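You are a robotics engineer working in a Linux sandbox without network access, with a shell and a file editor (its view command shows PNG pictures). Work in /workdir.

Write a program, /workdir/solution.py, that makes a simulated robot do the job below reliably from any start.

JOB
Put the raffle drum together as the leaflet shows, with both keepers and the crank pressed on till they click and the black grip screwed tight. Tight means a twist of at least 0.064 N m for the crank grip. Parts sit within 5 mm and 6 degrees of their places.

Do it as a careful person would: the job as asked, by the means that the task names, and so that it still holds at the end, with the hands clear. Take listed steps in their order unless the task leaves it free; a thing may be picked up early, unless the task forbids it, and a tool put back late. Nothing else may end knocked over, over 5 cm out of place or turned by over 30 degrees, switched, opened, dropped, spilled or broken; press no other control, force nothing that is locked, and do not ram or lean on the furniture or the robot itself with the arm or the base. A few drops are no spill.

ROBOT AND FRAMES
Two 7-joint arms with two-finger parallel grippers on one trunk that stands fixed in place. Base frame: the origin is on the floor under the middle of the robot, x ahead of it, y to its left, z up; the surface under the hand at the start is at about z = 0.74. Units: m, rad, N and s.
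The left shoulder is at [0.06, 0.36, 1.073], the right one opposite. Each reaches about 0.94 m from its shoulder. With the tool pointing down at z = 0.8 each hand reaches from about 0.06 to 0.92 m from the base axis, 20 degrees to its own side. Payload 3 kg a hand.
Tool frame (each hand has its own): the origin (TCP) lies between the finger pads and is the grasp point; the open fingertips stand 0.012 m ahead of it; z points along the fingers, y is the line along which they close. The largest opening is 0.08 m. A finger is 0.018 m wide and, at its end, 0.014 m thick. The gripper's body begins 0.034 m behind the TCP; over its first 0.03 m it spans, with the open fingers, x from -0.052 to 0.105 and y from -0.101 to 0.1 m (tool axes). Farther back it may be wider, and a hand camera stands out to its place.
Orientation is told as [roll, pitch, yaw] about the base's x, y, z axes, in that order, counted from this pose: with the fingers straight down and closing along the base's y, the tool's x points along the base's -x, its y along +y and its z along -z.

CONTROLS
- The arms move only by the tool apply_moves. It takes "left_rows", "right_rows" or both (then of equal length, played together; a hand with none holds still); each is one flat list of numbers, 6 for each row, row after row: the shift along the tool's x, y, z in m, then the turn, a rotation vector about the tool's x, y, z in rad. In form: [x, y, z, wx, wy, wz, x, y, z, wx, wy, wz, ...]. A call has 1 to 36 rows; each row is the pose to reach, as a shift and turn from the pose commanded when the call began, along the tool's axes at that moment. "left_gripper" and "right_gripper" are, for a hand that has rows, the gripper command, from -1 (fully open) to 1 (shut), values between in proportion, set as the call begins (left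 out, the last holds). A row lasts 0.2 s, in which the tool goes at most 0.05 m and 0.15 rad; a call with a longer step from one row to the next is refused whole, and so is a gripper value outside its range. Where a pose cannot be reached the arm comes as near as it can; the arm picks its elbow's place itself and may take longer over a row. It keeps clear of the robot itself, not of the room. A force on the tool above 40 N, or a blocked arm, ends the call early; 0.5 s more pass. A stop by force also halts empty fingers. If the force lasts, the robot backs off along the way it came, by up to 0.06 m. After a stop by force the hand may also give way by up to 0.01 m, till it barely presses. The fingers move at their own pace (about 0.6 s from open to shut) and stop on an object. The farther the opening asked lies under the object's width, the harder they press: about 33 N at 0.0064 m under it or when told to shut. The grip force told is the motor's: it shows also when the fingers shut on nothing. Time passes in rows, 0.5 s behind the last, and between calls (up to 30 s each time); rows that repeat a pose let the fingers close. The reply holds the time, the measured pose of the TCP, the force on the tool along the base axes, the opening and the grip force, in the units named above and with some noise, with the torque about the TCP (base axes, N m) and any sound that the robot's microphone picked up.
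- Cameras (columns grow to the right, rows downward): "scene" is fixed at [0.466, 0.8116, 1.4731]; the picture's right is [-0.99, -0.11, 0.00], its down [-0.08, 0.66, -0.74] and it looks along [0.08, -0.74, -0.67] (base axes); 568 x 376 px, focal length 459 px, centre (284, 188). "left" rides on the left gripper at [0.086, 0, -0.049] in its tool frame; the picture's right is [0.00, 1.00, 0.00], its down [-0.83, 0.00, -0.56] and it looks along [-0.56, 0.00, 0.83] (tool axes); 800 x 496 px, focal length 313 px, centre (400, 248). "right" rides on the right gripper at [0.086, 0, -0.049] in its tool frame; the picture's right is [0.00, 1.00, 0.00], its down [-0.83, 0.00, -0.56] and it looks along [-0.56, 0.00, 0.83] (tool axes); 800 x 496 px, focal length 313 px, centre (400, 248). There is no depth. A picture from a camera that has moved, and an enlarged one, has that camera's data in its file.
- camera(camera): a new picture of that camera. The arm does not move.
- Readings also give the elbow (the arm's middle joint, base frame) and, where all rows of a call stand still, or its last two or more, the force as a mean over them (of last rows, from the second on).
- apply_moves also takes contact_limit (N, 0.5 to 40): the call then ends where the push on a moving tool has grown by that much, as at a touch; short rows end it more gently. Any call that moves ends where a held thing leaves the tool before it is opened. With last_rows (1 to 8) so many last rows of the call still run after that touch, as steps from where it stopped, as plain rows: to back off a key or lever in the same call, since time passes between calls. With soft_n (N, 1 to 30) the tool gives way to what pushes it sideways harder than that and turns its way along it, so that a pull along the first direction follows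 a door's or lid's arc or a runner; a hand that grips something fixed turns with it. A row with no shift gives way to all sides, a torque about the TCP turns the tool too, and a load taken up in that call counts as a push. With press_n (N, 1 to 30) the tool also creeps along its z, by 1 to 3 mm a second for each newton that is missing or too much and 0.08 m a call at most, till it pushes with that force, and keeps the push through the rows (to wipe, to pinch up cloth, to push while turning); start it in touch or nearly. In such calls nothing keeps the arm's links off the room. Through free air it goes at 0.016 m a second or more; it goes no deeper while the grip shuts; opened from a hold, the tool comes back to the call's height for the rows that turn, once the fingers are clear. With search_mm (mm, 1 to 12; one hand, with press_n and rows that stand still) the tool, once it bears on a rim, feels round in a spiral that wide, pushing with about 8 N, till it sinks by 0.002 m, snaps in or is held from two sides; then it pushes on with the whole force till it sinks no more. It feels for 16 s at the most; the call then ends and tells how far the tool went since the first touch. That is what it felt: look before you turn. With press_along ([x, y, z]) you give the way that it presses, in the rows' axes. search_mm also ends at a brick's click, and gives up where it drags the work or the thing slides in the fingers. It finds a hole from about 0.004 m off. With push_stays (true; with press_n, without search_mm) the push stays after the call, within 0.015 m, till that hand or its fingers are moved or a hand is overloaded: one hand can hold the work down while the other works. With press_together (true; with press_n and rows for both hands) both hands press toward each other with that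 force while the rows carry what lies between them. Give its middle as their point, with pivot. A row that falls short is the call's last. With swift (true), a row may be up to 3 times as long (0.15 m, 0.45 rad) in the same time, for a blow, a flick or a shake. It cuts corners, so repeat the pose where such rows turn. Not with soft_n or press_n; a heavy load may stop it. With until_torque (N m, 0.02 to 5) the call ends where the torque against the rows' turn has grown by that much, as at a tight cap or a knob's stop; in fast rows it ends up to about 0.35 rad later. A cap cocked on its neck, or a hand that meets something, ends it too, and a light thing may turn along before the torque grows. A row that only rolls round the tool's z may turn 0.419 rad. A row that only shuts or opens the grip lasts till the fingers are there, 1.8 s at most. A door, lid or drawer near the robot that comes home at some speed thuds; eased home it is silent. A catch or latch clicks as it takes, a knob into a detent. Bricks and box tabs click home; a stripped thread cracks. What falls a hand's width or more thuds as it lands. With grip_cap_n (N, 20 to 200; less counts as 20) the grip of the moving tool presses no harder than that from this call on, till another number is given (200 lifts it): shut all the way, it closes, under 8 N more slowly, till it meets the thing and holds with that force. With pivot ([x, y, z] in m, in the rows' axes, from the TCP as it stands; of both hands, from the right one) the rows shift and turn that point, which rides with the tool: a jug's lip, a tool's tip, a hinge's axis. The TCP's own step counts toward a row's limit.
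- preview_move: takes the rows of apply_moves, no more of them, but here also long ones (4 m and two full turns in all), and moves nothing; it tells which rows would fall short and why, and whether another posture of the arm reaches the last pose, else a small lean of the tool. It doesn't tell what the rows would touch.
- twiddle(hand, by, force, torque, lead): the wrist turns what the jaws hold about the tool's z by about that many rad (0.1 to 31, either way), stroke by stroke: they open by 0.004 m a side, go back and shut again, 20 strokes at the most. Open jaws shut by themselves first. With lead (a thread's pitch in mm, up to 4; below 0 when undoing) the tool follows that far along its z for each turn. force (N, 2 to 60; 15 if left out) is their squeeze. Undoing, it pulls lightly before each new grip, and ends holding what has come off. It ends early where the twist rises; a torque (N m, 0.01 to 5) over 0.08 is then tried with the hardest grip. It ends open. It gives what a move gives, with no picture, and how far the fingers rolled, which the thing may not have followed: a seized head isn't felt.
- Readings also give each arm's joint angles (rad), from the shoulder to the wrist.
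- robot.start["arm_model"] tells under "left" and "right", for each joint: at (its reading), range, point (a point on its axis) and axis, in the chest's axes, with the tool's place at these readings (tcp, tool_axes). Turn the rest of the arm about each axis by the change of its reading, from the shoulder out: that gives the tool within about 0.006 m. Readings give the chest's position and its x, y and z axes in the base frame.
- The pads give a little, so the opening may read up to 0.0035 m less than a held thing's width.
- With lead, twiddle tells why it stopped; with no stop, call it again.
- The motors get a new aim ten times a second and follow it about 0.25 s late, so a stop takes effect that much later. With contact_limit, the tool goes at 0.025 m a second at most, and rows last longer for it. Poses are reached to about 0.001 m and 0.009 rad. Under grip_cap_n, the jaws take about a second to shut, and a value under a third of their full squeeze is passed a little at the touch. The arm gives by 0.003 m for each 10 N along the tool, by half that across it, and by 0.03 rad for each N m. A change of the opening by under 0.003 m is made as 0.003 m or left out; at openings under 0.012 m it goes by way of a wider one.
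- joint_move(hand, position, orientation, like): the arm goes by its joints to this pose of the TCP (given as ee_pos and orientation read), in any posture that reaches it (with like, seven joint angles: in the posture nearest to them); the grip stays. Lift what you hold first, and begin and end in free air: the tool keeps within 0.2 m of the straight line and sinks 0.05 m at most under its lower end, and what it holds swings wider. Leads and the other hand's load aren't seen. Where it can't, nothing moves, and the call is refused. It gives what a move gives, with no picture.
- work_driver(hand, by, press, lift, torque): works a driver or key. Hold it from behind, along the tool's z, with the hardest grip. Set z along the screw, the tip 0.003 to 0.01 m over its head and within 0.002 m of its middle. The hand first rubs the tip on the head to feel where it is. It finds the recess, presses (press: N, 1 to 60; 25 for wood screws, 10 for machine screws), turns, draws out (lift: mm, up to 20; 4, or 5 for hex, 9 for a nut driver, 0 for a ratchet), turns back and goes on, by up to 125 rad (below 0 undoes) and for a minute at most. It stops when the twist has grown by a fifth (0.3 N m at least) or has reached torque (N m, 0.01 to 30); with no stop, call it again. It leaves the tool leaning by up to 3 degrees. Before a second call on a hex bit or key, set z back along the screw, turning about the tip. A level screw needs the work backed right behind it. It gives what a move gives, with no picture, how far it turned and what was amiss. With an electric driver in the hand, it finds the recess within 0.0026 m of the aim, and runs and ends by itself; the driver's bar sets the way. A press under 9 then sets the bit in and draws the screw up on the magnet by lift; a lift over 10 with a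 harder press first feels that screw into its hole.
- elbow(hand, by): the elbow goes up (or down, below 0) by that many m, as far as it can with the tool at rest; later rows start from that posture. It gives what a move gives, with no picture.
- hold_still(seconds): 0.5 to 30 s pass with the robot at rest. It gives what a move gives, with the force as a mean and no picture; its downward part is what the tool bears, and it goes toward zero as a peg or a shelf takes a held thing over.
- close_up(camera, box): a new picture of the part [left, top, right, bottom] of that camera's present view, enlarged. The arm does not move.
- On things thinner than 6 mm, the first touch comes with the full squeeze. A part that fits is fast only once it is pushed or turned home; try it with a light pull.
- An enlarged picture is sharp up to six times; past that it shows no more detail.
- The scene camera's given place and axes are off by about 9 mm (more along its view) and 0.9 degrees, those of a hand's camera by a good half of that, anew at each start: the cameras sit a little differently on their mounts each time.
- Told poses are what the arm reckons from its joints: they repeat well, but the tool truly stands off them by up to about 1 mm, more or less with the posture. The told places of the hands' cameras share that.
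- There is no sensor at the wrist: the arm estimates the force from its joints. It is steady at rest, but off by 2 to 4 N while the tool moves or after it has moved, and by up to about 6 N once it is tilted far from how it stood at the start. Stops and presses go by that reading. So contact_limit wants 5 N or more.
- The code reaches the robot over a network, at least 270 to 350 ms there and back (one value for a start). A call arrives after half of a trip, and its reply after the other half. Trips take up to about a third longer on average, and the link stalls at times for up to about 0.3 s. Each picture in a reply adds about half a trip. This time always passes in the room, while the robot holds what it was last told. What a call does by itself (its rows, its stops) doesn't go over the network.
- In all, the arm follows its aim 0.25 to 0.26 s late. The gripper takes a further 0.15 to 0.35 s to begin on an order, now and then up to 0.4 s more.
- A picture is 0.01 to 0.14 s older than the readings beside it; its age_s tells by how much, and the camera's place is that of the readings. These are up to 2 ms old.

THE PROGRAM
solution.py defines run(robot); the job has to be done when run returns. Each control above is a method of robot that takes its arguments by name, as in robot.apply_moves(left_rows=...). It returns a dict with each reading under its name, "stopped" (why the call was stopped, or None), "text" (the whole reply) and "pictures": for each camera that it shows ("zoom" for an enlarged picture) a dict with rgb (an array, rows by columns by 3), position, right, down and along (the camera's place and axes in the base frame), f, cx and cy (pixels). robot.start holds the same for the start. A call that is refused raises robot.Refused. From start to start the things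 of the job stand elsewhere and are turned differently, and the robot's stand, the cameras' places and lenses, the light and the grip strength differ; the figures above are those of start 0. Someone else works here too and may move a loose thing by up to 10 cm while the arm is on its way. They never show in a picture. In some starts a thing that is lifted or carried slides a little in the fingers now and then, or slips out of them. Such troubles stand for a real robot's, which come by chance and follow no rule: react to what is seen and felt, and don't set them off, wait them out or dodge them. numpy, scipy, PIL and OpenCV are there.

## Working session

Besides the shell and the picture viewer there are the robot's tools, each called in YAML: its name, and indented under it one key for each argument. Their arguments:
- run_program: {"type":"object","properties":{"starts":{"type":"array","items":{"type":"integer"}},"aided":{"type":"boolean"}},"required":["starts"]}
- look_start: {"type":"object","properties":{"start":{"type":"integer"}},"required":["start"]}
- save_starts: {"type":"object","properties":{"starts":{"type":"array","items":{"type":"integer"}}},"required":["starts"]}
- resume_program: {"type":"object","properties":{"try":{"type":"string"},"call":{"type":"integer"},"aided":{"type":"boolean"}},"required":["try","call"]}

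Start 0 reads:
clock: 0.0
left_ee_pos: [0.4412, 0.3617, 1.0647]
left_orientation: [0.0, 0.0, 0.0]
left_ft_force: [0.0, 0.0, 0.0]
left_torque: [0.0, 0.0, 0.0]
left_width: 0.0801
left_finger_force: 0.1
left_joint angles: [0.021, -0.508, -0.024, 2.594, -0.014, 1.054, 0.007]
left_elbow: [-0.0221, 0.364, 1.389]
right_ee_pos: [0.5491, -0.1262, 1.0003]
right_orientation: [0.0, 0.0, -0.002]
right_ft_force: [0.0, 0.0, 0.0]
right_torque: [0.0, 0.0, 0.0]
right_width: 0.0801
right_finger_force: 0.0
right_joint angles: [0.36, 0.065, 0.087, 2.182, -0.007, 0.895, 0.452]
right_elbow: [0.1531, -0.3169, 1.3829]
chest position: [0.0002, -0.0, 1.073]
chest axes: [[1.0, -0.0002, 0.0], [0.0002, 1.0, 0.0], [0.0, 0.0, 1.0]]
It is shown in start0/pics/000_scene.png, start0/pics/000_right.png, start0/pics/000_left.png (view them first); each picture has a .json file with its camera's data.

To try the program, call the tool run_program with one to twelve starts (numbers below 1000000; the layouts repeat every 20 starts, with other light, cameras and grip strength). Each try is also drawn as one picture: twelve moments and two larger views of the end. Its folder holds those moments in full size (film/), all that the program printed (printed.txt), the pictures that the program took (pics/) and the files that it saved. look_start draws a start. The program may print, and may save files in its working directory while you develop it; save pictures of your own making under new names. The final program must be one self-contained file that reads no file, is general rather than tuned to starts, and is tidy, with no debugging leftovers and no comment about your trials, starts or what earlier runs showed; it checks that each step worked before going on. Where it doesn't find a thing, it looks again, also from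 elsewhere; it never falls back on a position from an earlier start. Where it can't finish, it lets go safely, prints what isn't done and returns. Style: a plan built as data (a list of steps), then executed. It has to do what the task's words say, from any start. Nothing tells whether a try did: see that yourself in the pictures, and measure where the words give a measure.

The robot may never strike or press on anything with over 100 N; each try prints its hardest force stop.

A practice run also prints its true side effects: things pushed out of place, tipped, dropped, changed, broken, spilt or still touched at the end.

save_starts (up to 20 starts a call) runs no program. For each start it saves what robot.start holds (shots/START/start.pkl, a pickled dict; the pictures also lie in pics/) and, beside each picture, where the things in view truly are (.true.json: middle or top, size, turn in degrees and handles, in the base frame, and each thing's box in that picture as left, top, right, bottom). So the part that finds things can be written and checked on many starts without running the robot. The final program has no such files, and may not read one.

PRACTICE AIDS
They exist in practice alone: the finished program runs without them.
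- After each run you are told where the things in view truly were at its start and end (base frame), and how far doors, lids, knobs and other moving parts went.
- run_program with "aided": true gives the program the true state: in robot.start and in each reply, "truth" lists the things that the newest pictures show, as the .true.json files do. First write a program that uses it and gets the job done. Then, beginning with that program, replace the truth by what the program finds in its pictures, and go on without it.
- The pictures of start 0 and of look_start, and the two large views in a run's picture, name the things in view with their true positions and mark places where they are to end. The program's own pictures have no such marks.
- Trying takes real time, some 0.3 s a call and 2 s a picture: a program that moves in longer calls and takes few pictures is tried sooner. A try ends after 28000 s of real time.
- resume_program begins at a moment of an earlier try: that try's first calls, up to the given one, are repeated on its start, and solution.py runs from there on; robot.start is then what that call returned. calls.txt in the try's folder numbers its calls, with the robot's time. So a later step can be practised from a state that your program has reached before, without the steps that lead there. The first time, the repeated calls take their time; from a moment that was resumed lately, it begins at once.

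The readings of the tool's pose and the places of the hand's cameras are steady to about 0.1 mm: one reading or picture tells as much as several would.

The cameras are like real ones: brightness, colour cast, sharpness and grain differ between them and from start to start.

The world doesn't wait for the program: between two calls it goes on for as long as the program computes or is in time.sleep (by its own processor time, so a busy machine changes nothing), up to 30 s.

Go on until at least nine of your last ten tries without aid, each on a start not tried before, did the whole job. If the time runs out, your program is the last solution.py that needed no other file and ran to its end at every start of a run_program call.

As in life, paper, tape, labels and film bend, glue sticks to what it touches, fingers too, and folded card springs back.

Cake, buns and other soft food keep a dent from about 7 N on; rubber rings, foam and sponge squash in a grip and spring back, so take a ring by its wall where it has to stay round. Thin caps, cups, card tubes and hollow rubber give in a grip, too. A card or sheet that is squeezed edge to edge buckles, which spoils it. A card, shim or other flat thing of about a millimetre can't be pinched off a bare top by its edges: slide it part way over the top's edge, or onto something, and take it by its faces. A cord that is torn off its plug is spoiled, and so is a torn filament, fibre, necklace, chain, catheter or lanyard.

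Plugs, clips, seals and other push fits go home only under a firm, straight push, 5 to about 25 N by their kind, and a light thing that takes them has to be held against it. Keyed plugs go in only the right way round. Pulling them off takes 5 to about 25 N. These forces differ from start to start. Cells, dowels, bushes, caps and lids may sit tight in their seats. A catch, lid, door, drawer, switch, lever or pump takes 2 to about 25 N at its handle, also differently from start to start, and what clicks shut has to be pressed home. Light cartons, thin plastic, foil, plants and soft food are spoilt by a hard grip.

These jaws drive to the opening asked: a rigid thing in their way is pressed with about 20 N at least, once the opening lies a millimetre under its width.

```bash
cd /workdir; ls -laR . | head -50; cat start0/pics/*.json; nproc; free -g
```

```text
.:
total 16
drwxr-xr-x  4 agent agent 4096 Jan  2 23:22 .
drwxr-xr-x 22 root  root  4096 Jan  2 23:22 ..
drwxr-xr-x  2 agent agent 4096 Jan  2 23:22 pics
drwxr-xr-x  3 agent agent 4096 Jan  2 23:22 start0

./pics:
total 8
drwxr-xr-x 2 agent agent 4096 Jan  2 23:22 .
drwxr-xr-x 4 agent agent 4096 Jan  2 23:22 ..

./start0:
total 12
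drwxr-xr-x 3 agent agent 4096 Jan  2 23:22 .
drwxr-xr-x 4 agent agent 4096 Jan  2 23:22 ..
drwxr-xr-x 2 agent agent 4096 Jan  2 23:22 pics

./start0/pics:
total 1412
drwxr-xr-x 2 agent agent   4096 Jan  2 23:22 .
drwxr-xr-x 3 agent agent   4096 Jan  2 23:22 ..
-rw-r--r-- 1 agent agent    191 Jan  1  1970 000_left.json
-rw-r--r-- 1 agent agent 532007 Jan  1  1970 000_left.png
-rw-r--r-- 1 agent agent    197 Jan  1  1970 000_right.json
-rw-r--r-- 1 agent agent 505635 Jan  1  1970 000_right.png
-rw-r--r-- 1 agent agent    197 Jan  1  1970 000_scene.json
-rw-r--r-- 1 agent agent 381101 Jan  1  1970 000_scene.png
{"position": [0.3553, 0.362, 1.1133], "right": [0.0006, 1.0, -0.001], "down": [0.8268, 0.0, 0.5624], "along": [0.5624, -0.0012, -0.8268], "f": 313.4, "cx": 400.0, "cy": 248.0, "age_s": 0.042}{"position": [0.4624, -0.1271, 1.0495], "right": [0.001, 1.0, -0.0006], "down": [0.8268, -0.0005, 0.5626], "along": [0.5626, -0.0011, -0.8268], "f": 313.4, "cx": 400.0, "cy": 248.0, "age_s": 0.024}{"position": [0.466, 0.8116, 1.4731], "right": [-0.9936, -0.1131, 0.0], "down": [-0.0757, 0.6649, -0.743], "along": [0.0841, -0.7383, -0.6692], "f": 459.0, "cx": 284.0, "cy": 188.0, "age_s": 0.041}2
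               total        used        free      shared  buff/cache   available
Mem:               3           0           3           0           0           3
Swap:              0           0           0
```

View /workdir/start0/pics/000_scene.png

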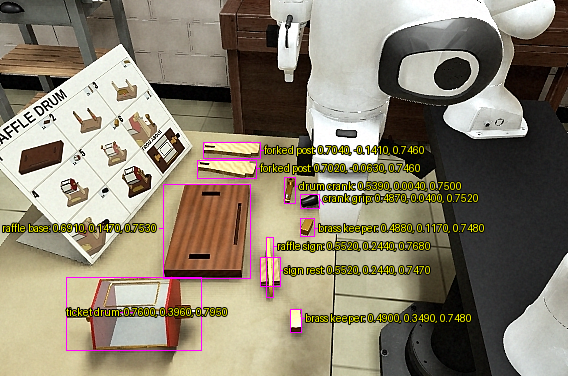

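View /workdir/start0/pics/000_right.png

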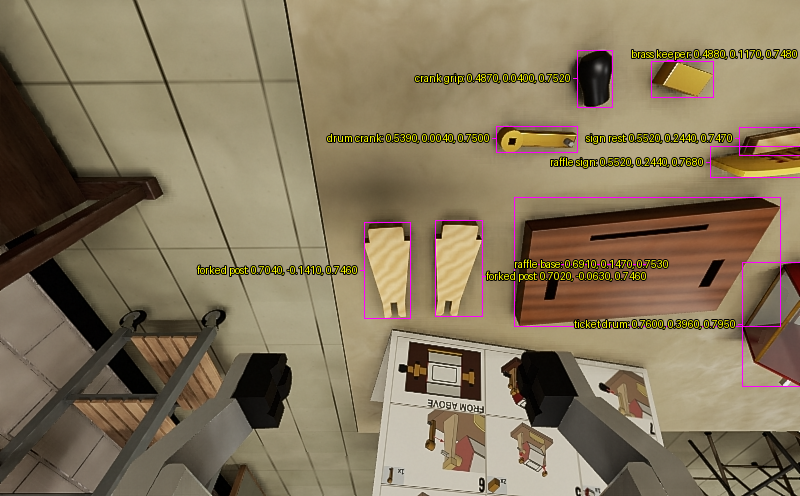

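View /workdir/start0/pics/000_left.png

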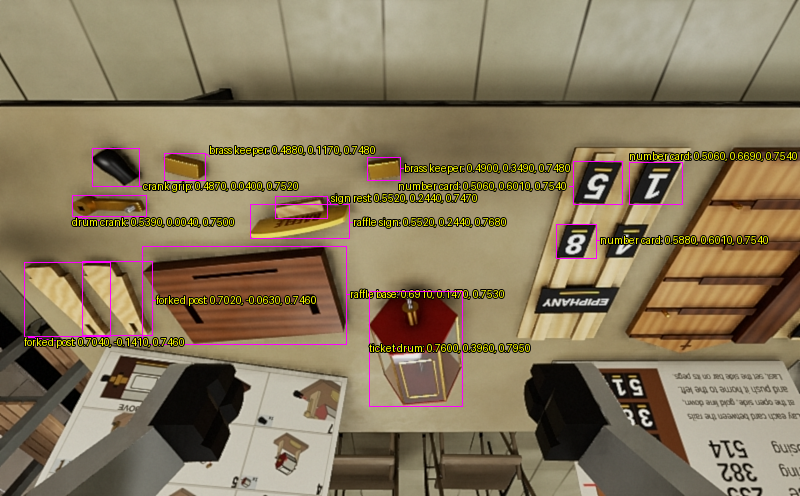

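save_starts:
  starts: [0,1,2,3,4,5,6,7,8,9,10,11,12,13,14,15,16,17,18,19]

```text
shots/0: start.pkl, pics/000_scene.true.json, pics/000_right.true.json, pics/000_left.true.json
shots/1: start.pkl, pics/000_scene.true.json, pics/000_right.true.json, pics/000_left.true.json
shots/2: start.pkl, pics/000_scene.true.json, pics/000_right.true.json, pics/000_left.true.json
shots/3: start.pkl, pics/000_scene.true.json, pics/000_right.true.json, pics/000_left.true.json
shots/4: start.pkl, pics/000_scene.true.json, pics/000_right.true.json, pics/000_left.true.json
shots/5: start.pkl, pics/000_scene.true.json, pics/000_right.true.json, pics/000_left.true.json
shots/6: start.pkl, pics/000_scene.true.json, pics/000_right.true.json, pics/000_left.true.json
shots/7: start.pkl, pics/000_scene.true.json, pics/000_right.true.json, pics/000_left.true.json
shots/8: start.pkl, pics/000_scene.true.json, pics/000_right.true.json, pics/000_left.true.json
shots/9: start.pkl, pics/000_scene.true.json, pics/000_right.true.json, pics/000_left.true.json
shots/10: start.pkl, pics/000_scene.true.json, pics/000_right.true.json, pics/000_left.true.json
shots/11: start.pkl, pics/000_scene.true.json, pics/000_right.true.json, pics/000_left.true.json
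shots/12: start.pkl, pics/000_scene.true.json, pics/000_right.true.json, pics/000_left.true.json
shots/13: start.pkl, pics/000_scene.true.json, pics/000_right.true.json, pics/000_left.true.json
shots/14: start.pkl, pics/000_scene.true.json, pics/000_right.true.json, pics/000_left.true.json
shots/15: start.pkl, pics/000_scene.true.json, pics/000_right.true.json, pics/000_left.true.json
shots/16: start.pkl, pics/000_scene.true.json, pics/000_right.true.json, pics/000_left.true.json
shots/17: start.pkl, pics/000_scene.true.json, pics/000_right.true.json, pics/000_left.true.json
shots/18: start.pkl, pics/000_scene.true.json, pics/000_right.true.json, pics/000_left.true.json
shots/19: start.pkl, pics/000_scene.true.json, pics/000_right.true.json, pics/000_left.true.json
```

```bash
cd /workdir; ls -R shots | head -40; cat shots/0/pics/*.true.json; python3 -c "
import pickle
d=pickle.load(open('shots/0/start.pkl','rb'))
for k,v in d.items():
    if k!='pictures': print(k,v)
print({k:{a:(b if a!='rgb' else b.shape) for a,b in v.items()} for k,v in d['pictures'].items()})
"; python3 -V; pip list 2>/dev/null
```

```text
shots:
0
1
10
11
12
13
14
15
16
17
18
19
2
3
4
5
6
7
8
9

shots/0:
pics
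start.pkl

shots/0/pics:
000_left.json
000_left.png
000_left.true.json
000_right.json
000_right.png
000_right.true.json
000_scene.json
000_scene.png
000_scene.true.json

shots/1:
pics
start.pkl
{"time_s": 0.0, "things": [{"name": "raffle base", "centre": [0.691, 0.147, 0.753], "size": [0.25, 0.15, 0.026], "yaw": -84.0, "tilt": 0, "foot_top_z": [0.74, 0.766], "box": [142, 246, 346, 344]}, {"name": "forked post", "centre": [0.702, -0.063, 0.746], "size": [0.012, 0.054, 0.143], "yaw": -2.0, "tilt": 90, "foot_top_z": [0.74, 0.752], "box": [82, 261, 152, 335]}, {"name": "forked post", "centre": [0.704, -0.141, 0.746], "size": [0.012, 0.054, 0.143], "yaw": 4.0, "tilt": 90, "foot_top_z": [0.74, 0.752], "box": [24, 262, 110, 336]}, {"name": "ticket drum", "centre": [0.76, 0.396, 0.795], "size": [0.11, 0.127, 0.223], "yaw": -171.0, "tilt": 90, "foot_top_z": [0.74, 0.85], "box": [369, 291, 462, 406]}, {"name": "raffle sign", "centre": [0.552, 0.244, 0.768], "size": [0.12, 0.006, 0.046], "yaw": -79.0, "tilt": 0, "foot_top_z": [0.745, 0.791], "box": [250, 204, 349, 238]}, {"name": "brass keeper", "centre": [0.488, 0.117, 0.748], "size": [0.018, 0.036, 0.016], "yaw": -15.0, "tilt": 0, "foot_top_z": [0.74, 0.756], "box": [164, 153, 205, 180]}, {"name": "brass keeper", "centre": [0.49, 0.349, 0.748], "size": [0.018, 0.036, 0.016], "yaw": 8.0, "tilt": 0, "foot_top_z": [0.74, 0.756], "box": [367, 157, 400, 180]}, {"name": "drum crank", "centre": [0.539, 0.004, 0.75], "size": [0.074, 0.02, 0.02], "yaw": 87.0, "tilt": 0, "foot_top_z": [0.74, 0.76], "box": [72, 195, 146, 216]}, {"name": "crank grip", "centre": [0.487, 0.04, 0.752], "size": [0.025, 0.025, 0.04], "yaw": 25.0, "tilt": 84, "foot_top_z": [0.738, 0.767], "box": [92, 148, 139, 186]}, {"name": "sign rest", "centre": [0.552, 0.244,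 0.747], "size": [0.06, 0.036, 0.014], "yaw": -79.0, "tilt": 0, "foot_top_z": [0.74, 0.754], "box": [275, 196, 327, 218]}, {"name": "number card", "centre": [0.506, 0.601, 0.754], "size": [0.038, 0.052, 0.003], "yaw": -92.0, "tilt": 0, "foot_top_z": [0.753, 0.756], "box": [573, 161, 622, 204]}, {"name": "number card", "centre": [0.588, 0.601, 0.754], "size": [0.038, 0.052, 0.003], "yaw": -89.0, "tilt": 0, "foot_top_z": [0.753, 0.756], "box": [556, 224, 596, 258]}, {"name": "number card", "centre": [0.506, 0.669, 0.754], "size": [0.038, 0.052, 0.003], "yaw": -90.0, "tilt": 0, "foot_top_z": [0.753, 0.756], "box": [629, 162, 682, 204]}]}{"time_s": 0.0, "things": [{"name": "raffle base", "centre": [0.691, 0.147, 0.753], "size": [0.25, 0.15, 0.026], "yaw": -84.0, "tilt": 0, "foot_top_z": [0.74, 0.766], "box": [514, 197, 780, 326]}, {"name": "forked post", "centre": [0.702, -0.063, 0.746], "size": [0.012, 0.054, 0.143], "yaw": -2.0, "tilt": 90, "foot_top_z": [0.74, 0.752], "box": [435, 220, 482, 316]}, {"name": "forked post", "centre": [0.704, -0.141, 0.746], "size": [0.012, 0.054, 0.143], "yaw": 4.0, "tilt": 90, "foot_top_z": [0.74, 0.752], "box": [364, 222, 410, 318]}, {"name": "ticket drum", "centre": [0.76, 0.396, 0.795], "size": [0.11, 0.127, 0.223], "yaw": -171.0, "tilt": 90, "foot_top_z": [0.74, 0.85], "box": [742, 262, 800, 386]}, {"name": "raffle sign", "centre": [0.552, 0.244, 0.768], "size": [0.12, 0.006, 0.046], "yaw": -79.0, "tilt": 0, "foot_top_z": [0.745, 0.791], "box": [710, 146, 800, 177]}, {"name": "brass keeper", "centre": [0.488, 0.117, 0.748], "size": [0.018, 0.036, 0.016], "yaw": -15.0, "tilt": 0, "foot_top_z": [0.74, 0.756], "box": [651, 61, 713, 97]}, {"name": "brass keeper", "centre": [0.49, 0.349, 0.748], "size": [0.018, 0.036, 0.016], "yaw": 8.0, "tilt":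 0, "foot_top_z": [0.74, 0.756]}, {"name": "drum crank", "centre": [0.539, 0.004, 0.75], "size": [0.074, 0.02, 0.02], "yaw": 87.0, "tilt": 0, "foot_top_z": [0.74, 0.76], "box": [496, 126, 577, 152]}, {"name": "crank grip", "centre": [0.487, 0.04, 0.752], "size": [0.025, 0.025, 0.04], "yaw": 25.0, "tilt": 84, "foot_top_z": [0.738, 0.767], "box": [577, 50, 612, 107]}, {"name": "sign rest", "centre": [0.552, 0.244, 0.747], "size": [0.06, 0.036, 0.014], "yaw": -79.0, "tilt": 0, "foot_top_z": [0.74, 0.754], "box": [739, 127, 800, 155]}, {"name": "number card", "centre": [0.506, 0.601, 0.754], "size": [0.038, 0.052, 0.003], "yaw": -92.0, "tilt": 0, "foot_top_z": [0.753, 0.756]}, {"name": "number card", "centre": [0.588, 0.601, 0.754], "size": [0.038, 0.052, 0.003], "yaw": -89.0, "tilt": 0, "foot_top_z": [0.753, 0.756]}, {"name": "number card", "centre": [0.506, 0.669, 0.754], "size": [0.038, 0.052, 0.003], "yaw": -90.0, "tilt": 0, "foot_top_z": [0.753, 0.756]}]}{"time_s": 0.0, "things": [{"name": "raffle base", "centre": [0.691, 0.147, 0.753], "size": [0.25, 0.15, 0.026], "yaw": -84.0, "tilt": 0, "foot_top_z": [0.74, 0.766], "box": [163, 184, 250, 278]}, {"name": "forked post", "centre": [0.702, -0.063, 0.746], "size": [0.012, 0.054, 0.143], "yaw": -2.0, "tilt": 90, "foot_top_z": [0.74, 0.752], "box": [197, 160, 256, 178]}, {"name": "forked post", "centre": [0.704, -0.141, 0.746], "size": [0.012, 0.054, 0.143], "yaw": 4.0, "tilt": 90, "foot_top_z": [0.74, 0.752], "box": [203, 142, 260, 158]}, {"name": "ticket drum", "centre": [0.76, 0.396, 0.795], "size": [0.11, 0.127, 0.223], "yaw": -171.0, "tilt": 90, "foot_top_z": [0.74, 0.85], "box": [66, 277, 201, 350]}, {"name": "raffle sign", "centre": [0.552, 0.244, 0.768], "size": [0.12, 0.006, 0.046], "yaw": -79.0, "tilt": 0, "foot_top_z":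 [0.745, 0.791], "box": [266, 237, 273, 297]}, {"name": "brass keeper", "centre": [0.488, 0.117, 0.748], "size": [0.018, 0.036, 0.016], "yaw": -15.0, "tilt": 0, "foot_top_z": [0.74, 0.756], "box": [300, 218, 314, 236]}, {"name": "brass keeper", "centre": [0.49, 0.349, 0.748], "size": [0.018, 0.036, 0.016], "yaw": 8.0, "tilt": 0, "foot_top_z": [0.74, 0.756], "box": [290, 309, 301, 332]}, {"name": "drum crank", "centre": [0.539, 0.004, 0.75], "size": [0.074, 0.02, 0.02], "yaw": 87.0, "tilt": 0, "foot_top_z": [0.74, 0.76], "box": [284, 177, 295, 203]}, {"name": "crank grip", "centre": [0.487, 0.04, 0.752], "size": [0.025, 0.025, 0.04], "yaw": 25.0, "tilt": 84, "foot_top_z": [0.738, 0.767], "box": [300, 194, 319, 208]}, {"name": "sign rest", "centre": [0.552, 0.244, 0.747], "size": [0.06, 0.036, 0.014], "yaw": -79.0, "tilt": 0, "foot_top_z": [0.74, 0.754], "box": [260, 257, 280, 286]}, {"name": "number card", "centre": [0.506, 0.601, 0.754], "size": [0.038, 0.052, 0.003], "yaw": -92.0, "tilt": 0, "foot_top_z": [0.753, 0.756]}, {"name": "number card", "centre": [0.588, 0.601, 0.754], "size": [0.038, 0.052, 0.003], "yaw": -89.0, "tilt": 0, "foot_top_z": [0.753, 0.756]}, {"name": "number card", "centre": [0.506, 0.669, 0.754], "size": [0.038, 0.052, 0.003], "yaw": -90.0, "tilt": 0, "foot_top_z": [0.753, 0.756]}]}stopped None
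text clock: 0.0
left_ee_pos: [0.4412, 0.3617, 1.0647]
left_orientation: [0.0, 0.0, 0.0]
left_ft_force: [0.0, 0.0, 0.0]
left_torque: [0.0, 0.0, 0.0]
left_width: 0.0801
left_finger_force: 0.1
left_joint angles: [0.021, -0.508, -0.024, 2.594, -0.014, 1.054, 0.007]
left_elbow: [-0.0221, 0.364, 1.389]
right_ee_pos: [0.5491, -0.1262, 1.0003]
right_orientation: [0.0, 0.0, -0.002]
right_ft_force: [0.0, 0.0, 0.0]
right_torque: [0.0, 0.0, 0.0]
right_width: 0.0801
right_finger_force: 0.0
right_joint angles: [0.36, 0.065, 0.087, 2.182, -0.007, 0.895, 0.452]
right_elbow: [0.1531, -0.3169, 1.3829]
chest position: [0.0002, -0.0, 1.073]
chest axes: [[1.0, -0.0002, 0.0], [0.0002, 1.0, 0.0], [0.0, 0.0, 1.0]]
clock 0.0
left_ee_pos [0.4412, 0.3617, 1.0647]
left_orientation [0.0, 0.0, 0.0]
left_ft_force [0.0, 0.0, 0.0]
left_torque [0.0, 0.0, 0.0]
left_width 0.0801
left_finger_force 0.1
left_joint angles [0.021, -0.508, -0.024, 2.594, -0.014, 1.054, 0.007]
left_elbow [-0.0221, 0.364, 1.389]
right_ee_pos [0.5491, -0.1262, 1.0003]
right_orientation [0.0, 0.0, -0.002]
right_ft_force [0.0, 0.0, 0.0]
right_torque [0.0, 0.0, 0.0]
right_width 0.0801
right_finger_force 0.0
right_joint angles [0.36, 0.065, 0.087, 2.182, -0.007, 0.895, 0.452]
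right_elbow [0.1531, -0.3169, 1.3829]
chest position [0.0002, -0.0, 1.073]
chest axes [[1.0, -0.0002, 0.0], [0.0002, 1.0, 0.0], [0.0, 0.0, 1.0]]
arm_model {'left': {'at': [0.02129, -0.50807, -0.02496, 2.59426, -0.01396, 1.05488, 0.00611], 'range': [[-2.86234, 2.86234], [-1.72788, 1.72788], [-2.86234, 2.86234], [0.10472, 3.03687], [-2.86234, 2.86234], [-0.57596, 3.12414], [-3.64774, 2.07694]], 'point': [[0.06, 0.36, 0.0], [0.06, 0.36, 0.0], [-0.0937, 0.3633, 0.2761], [-0.0216, 0.3638, 0.3162], [0.3532, 0.3626, 0.1986], [0.3532, 0.3626, 0.1986], [0.4412, 0.362, 0.0917]], 'axis': [[0.0, 0.0, -1.0], [0.0214, 0.9998, 0.0], [0.4863, -0.0104, -0.8737], [-0.0005, 0.9999, -0.0122], [-0.87, 0.0056, 0.4931], [0.0064, 1.0, -0.0001], [-0.0003, 0.0001, 1.0]], 'slides': [False, False, False, False, False, False, False], 'tcp': [0.4412, 0.362, -0.0083], 'tool_axes': [[-1.0, 0.0002, -0.0003], [0.0002, 1.0, -0.0001], [0.0003, -0.0001, -1.0]]}, 'right': {'at': [0.35936, 0.0651, 0.08709, 2.18131, -0.00733, 0.89448, 0.45152], 'range': [[-2.86234, 2.86234], [-1.72788, 1.72788], [-2.86234, 2.86234], [0.10472, 3.03687], [-2.86234, 2.86234], [-0.57596, 3.12414], [-3.64774, 2.07694]], 'point': [[0.06, -0.36, 0.0], [0.06, -0.36, 0.0], [0.0792, -0.3528, 0.3153], [0.1535, -0.3172, 0.31], [0.4699, -0.1647, 0.1343], [0.4699, -0.1647, 0.1343], [0.5492, -0.1264, 0.0274]], 'axis': [[0.0, 0.0, 1.0], [-0.3516, 0.9361, 0.0], [0.0609, 0.0229, 0.9979], [-0.4315, 0.9021, 0.0057], [0.7025, 0.34, -0.6252], [-0.4357, 0.9001, -0.0001], [0.0008, 0.0003, -1.0]], 'slides': [False, False, False, False, False, False, False], 'tcp': [0.5493, -0.1263, -0.0726], 'tool_axes': [[-1.0, 0.0008, -0.0008], [0.0008, 1.0, 0.0003], [0.0008, 0.0003, -1.0]]}}
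{'scene': {'position': array([0.466 , 0.8116, 1.4731]), 'right': array([-0.9936, -0.1131,  0.    ]), 'down': array([-0.0757,  0.6649, -0.743 ]), 'along': array([ 0.0841, -0.7383, -0.6692]), 'f': 459.0, 'cx': 284.0, 'cy': 188.0, 'age_s': 0.041, 'rgb': (376, 568, 3)}, 'right': {'position': array([ 0.4624, -0.1271,  1.0495]), 'right': array([ 1.e-03,  1.e+00, -6.e-04]), 'down': array([ 8.268e-01, -5.000e-04,  5.626e-01]), 'along': array([ 0.5626, -0.0011, -0.8268]), 'f': 313.4, 'cx': 400.0, 'cy': 248.0, 'age_s': 0.024, 'rgb': (496, 800, 3)}, 'left': {'position': array([0.3553, 0.362 , 1.1133]), 'right': array([ 6.e-04,  1.e+00, -1.e-03]), 'down': array([0.8268, 0.    , 0.5624]), 'along': array([ 0.5624, -0.0012, -0.8268]), 'f': 313.4, 'cx': 400.0, 'cy': 248.0, 'age_s': 0.042, 'rgb': (496, 800, 3)}}
Python 3.13.15
```

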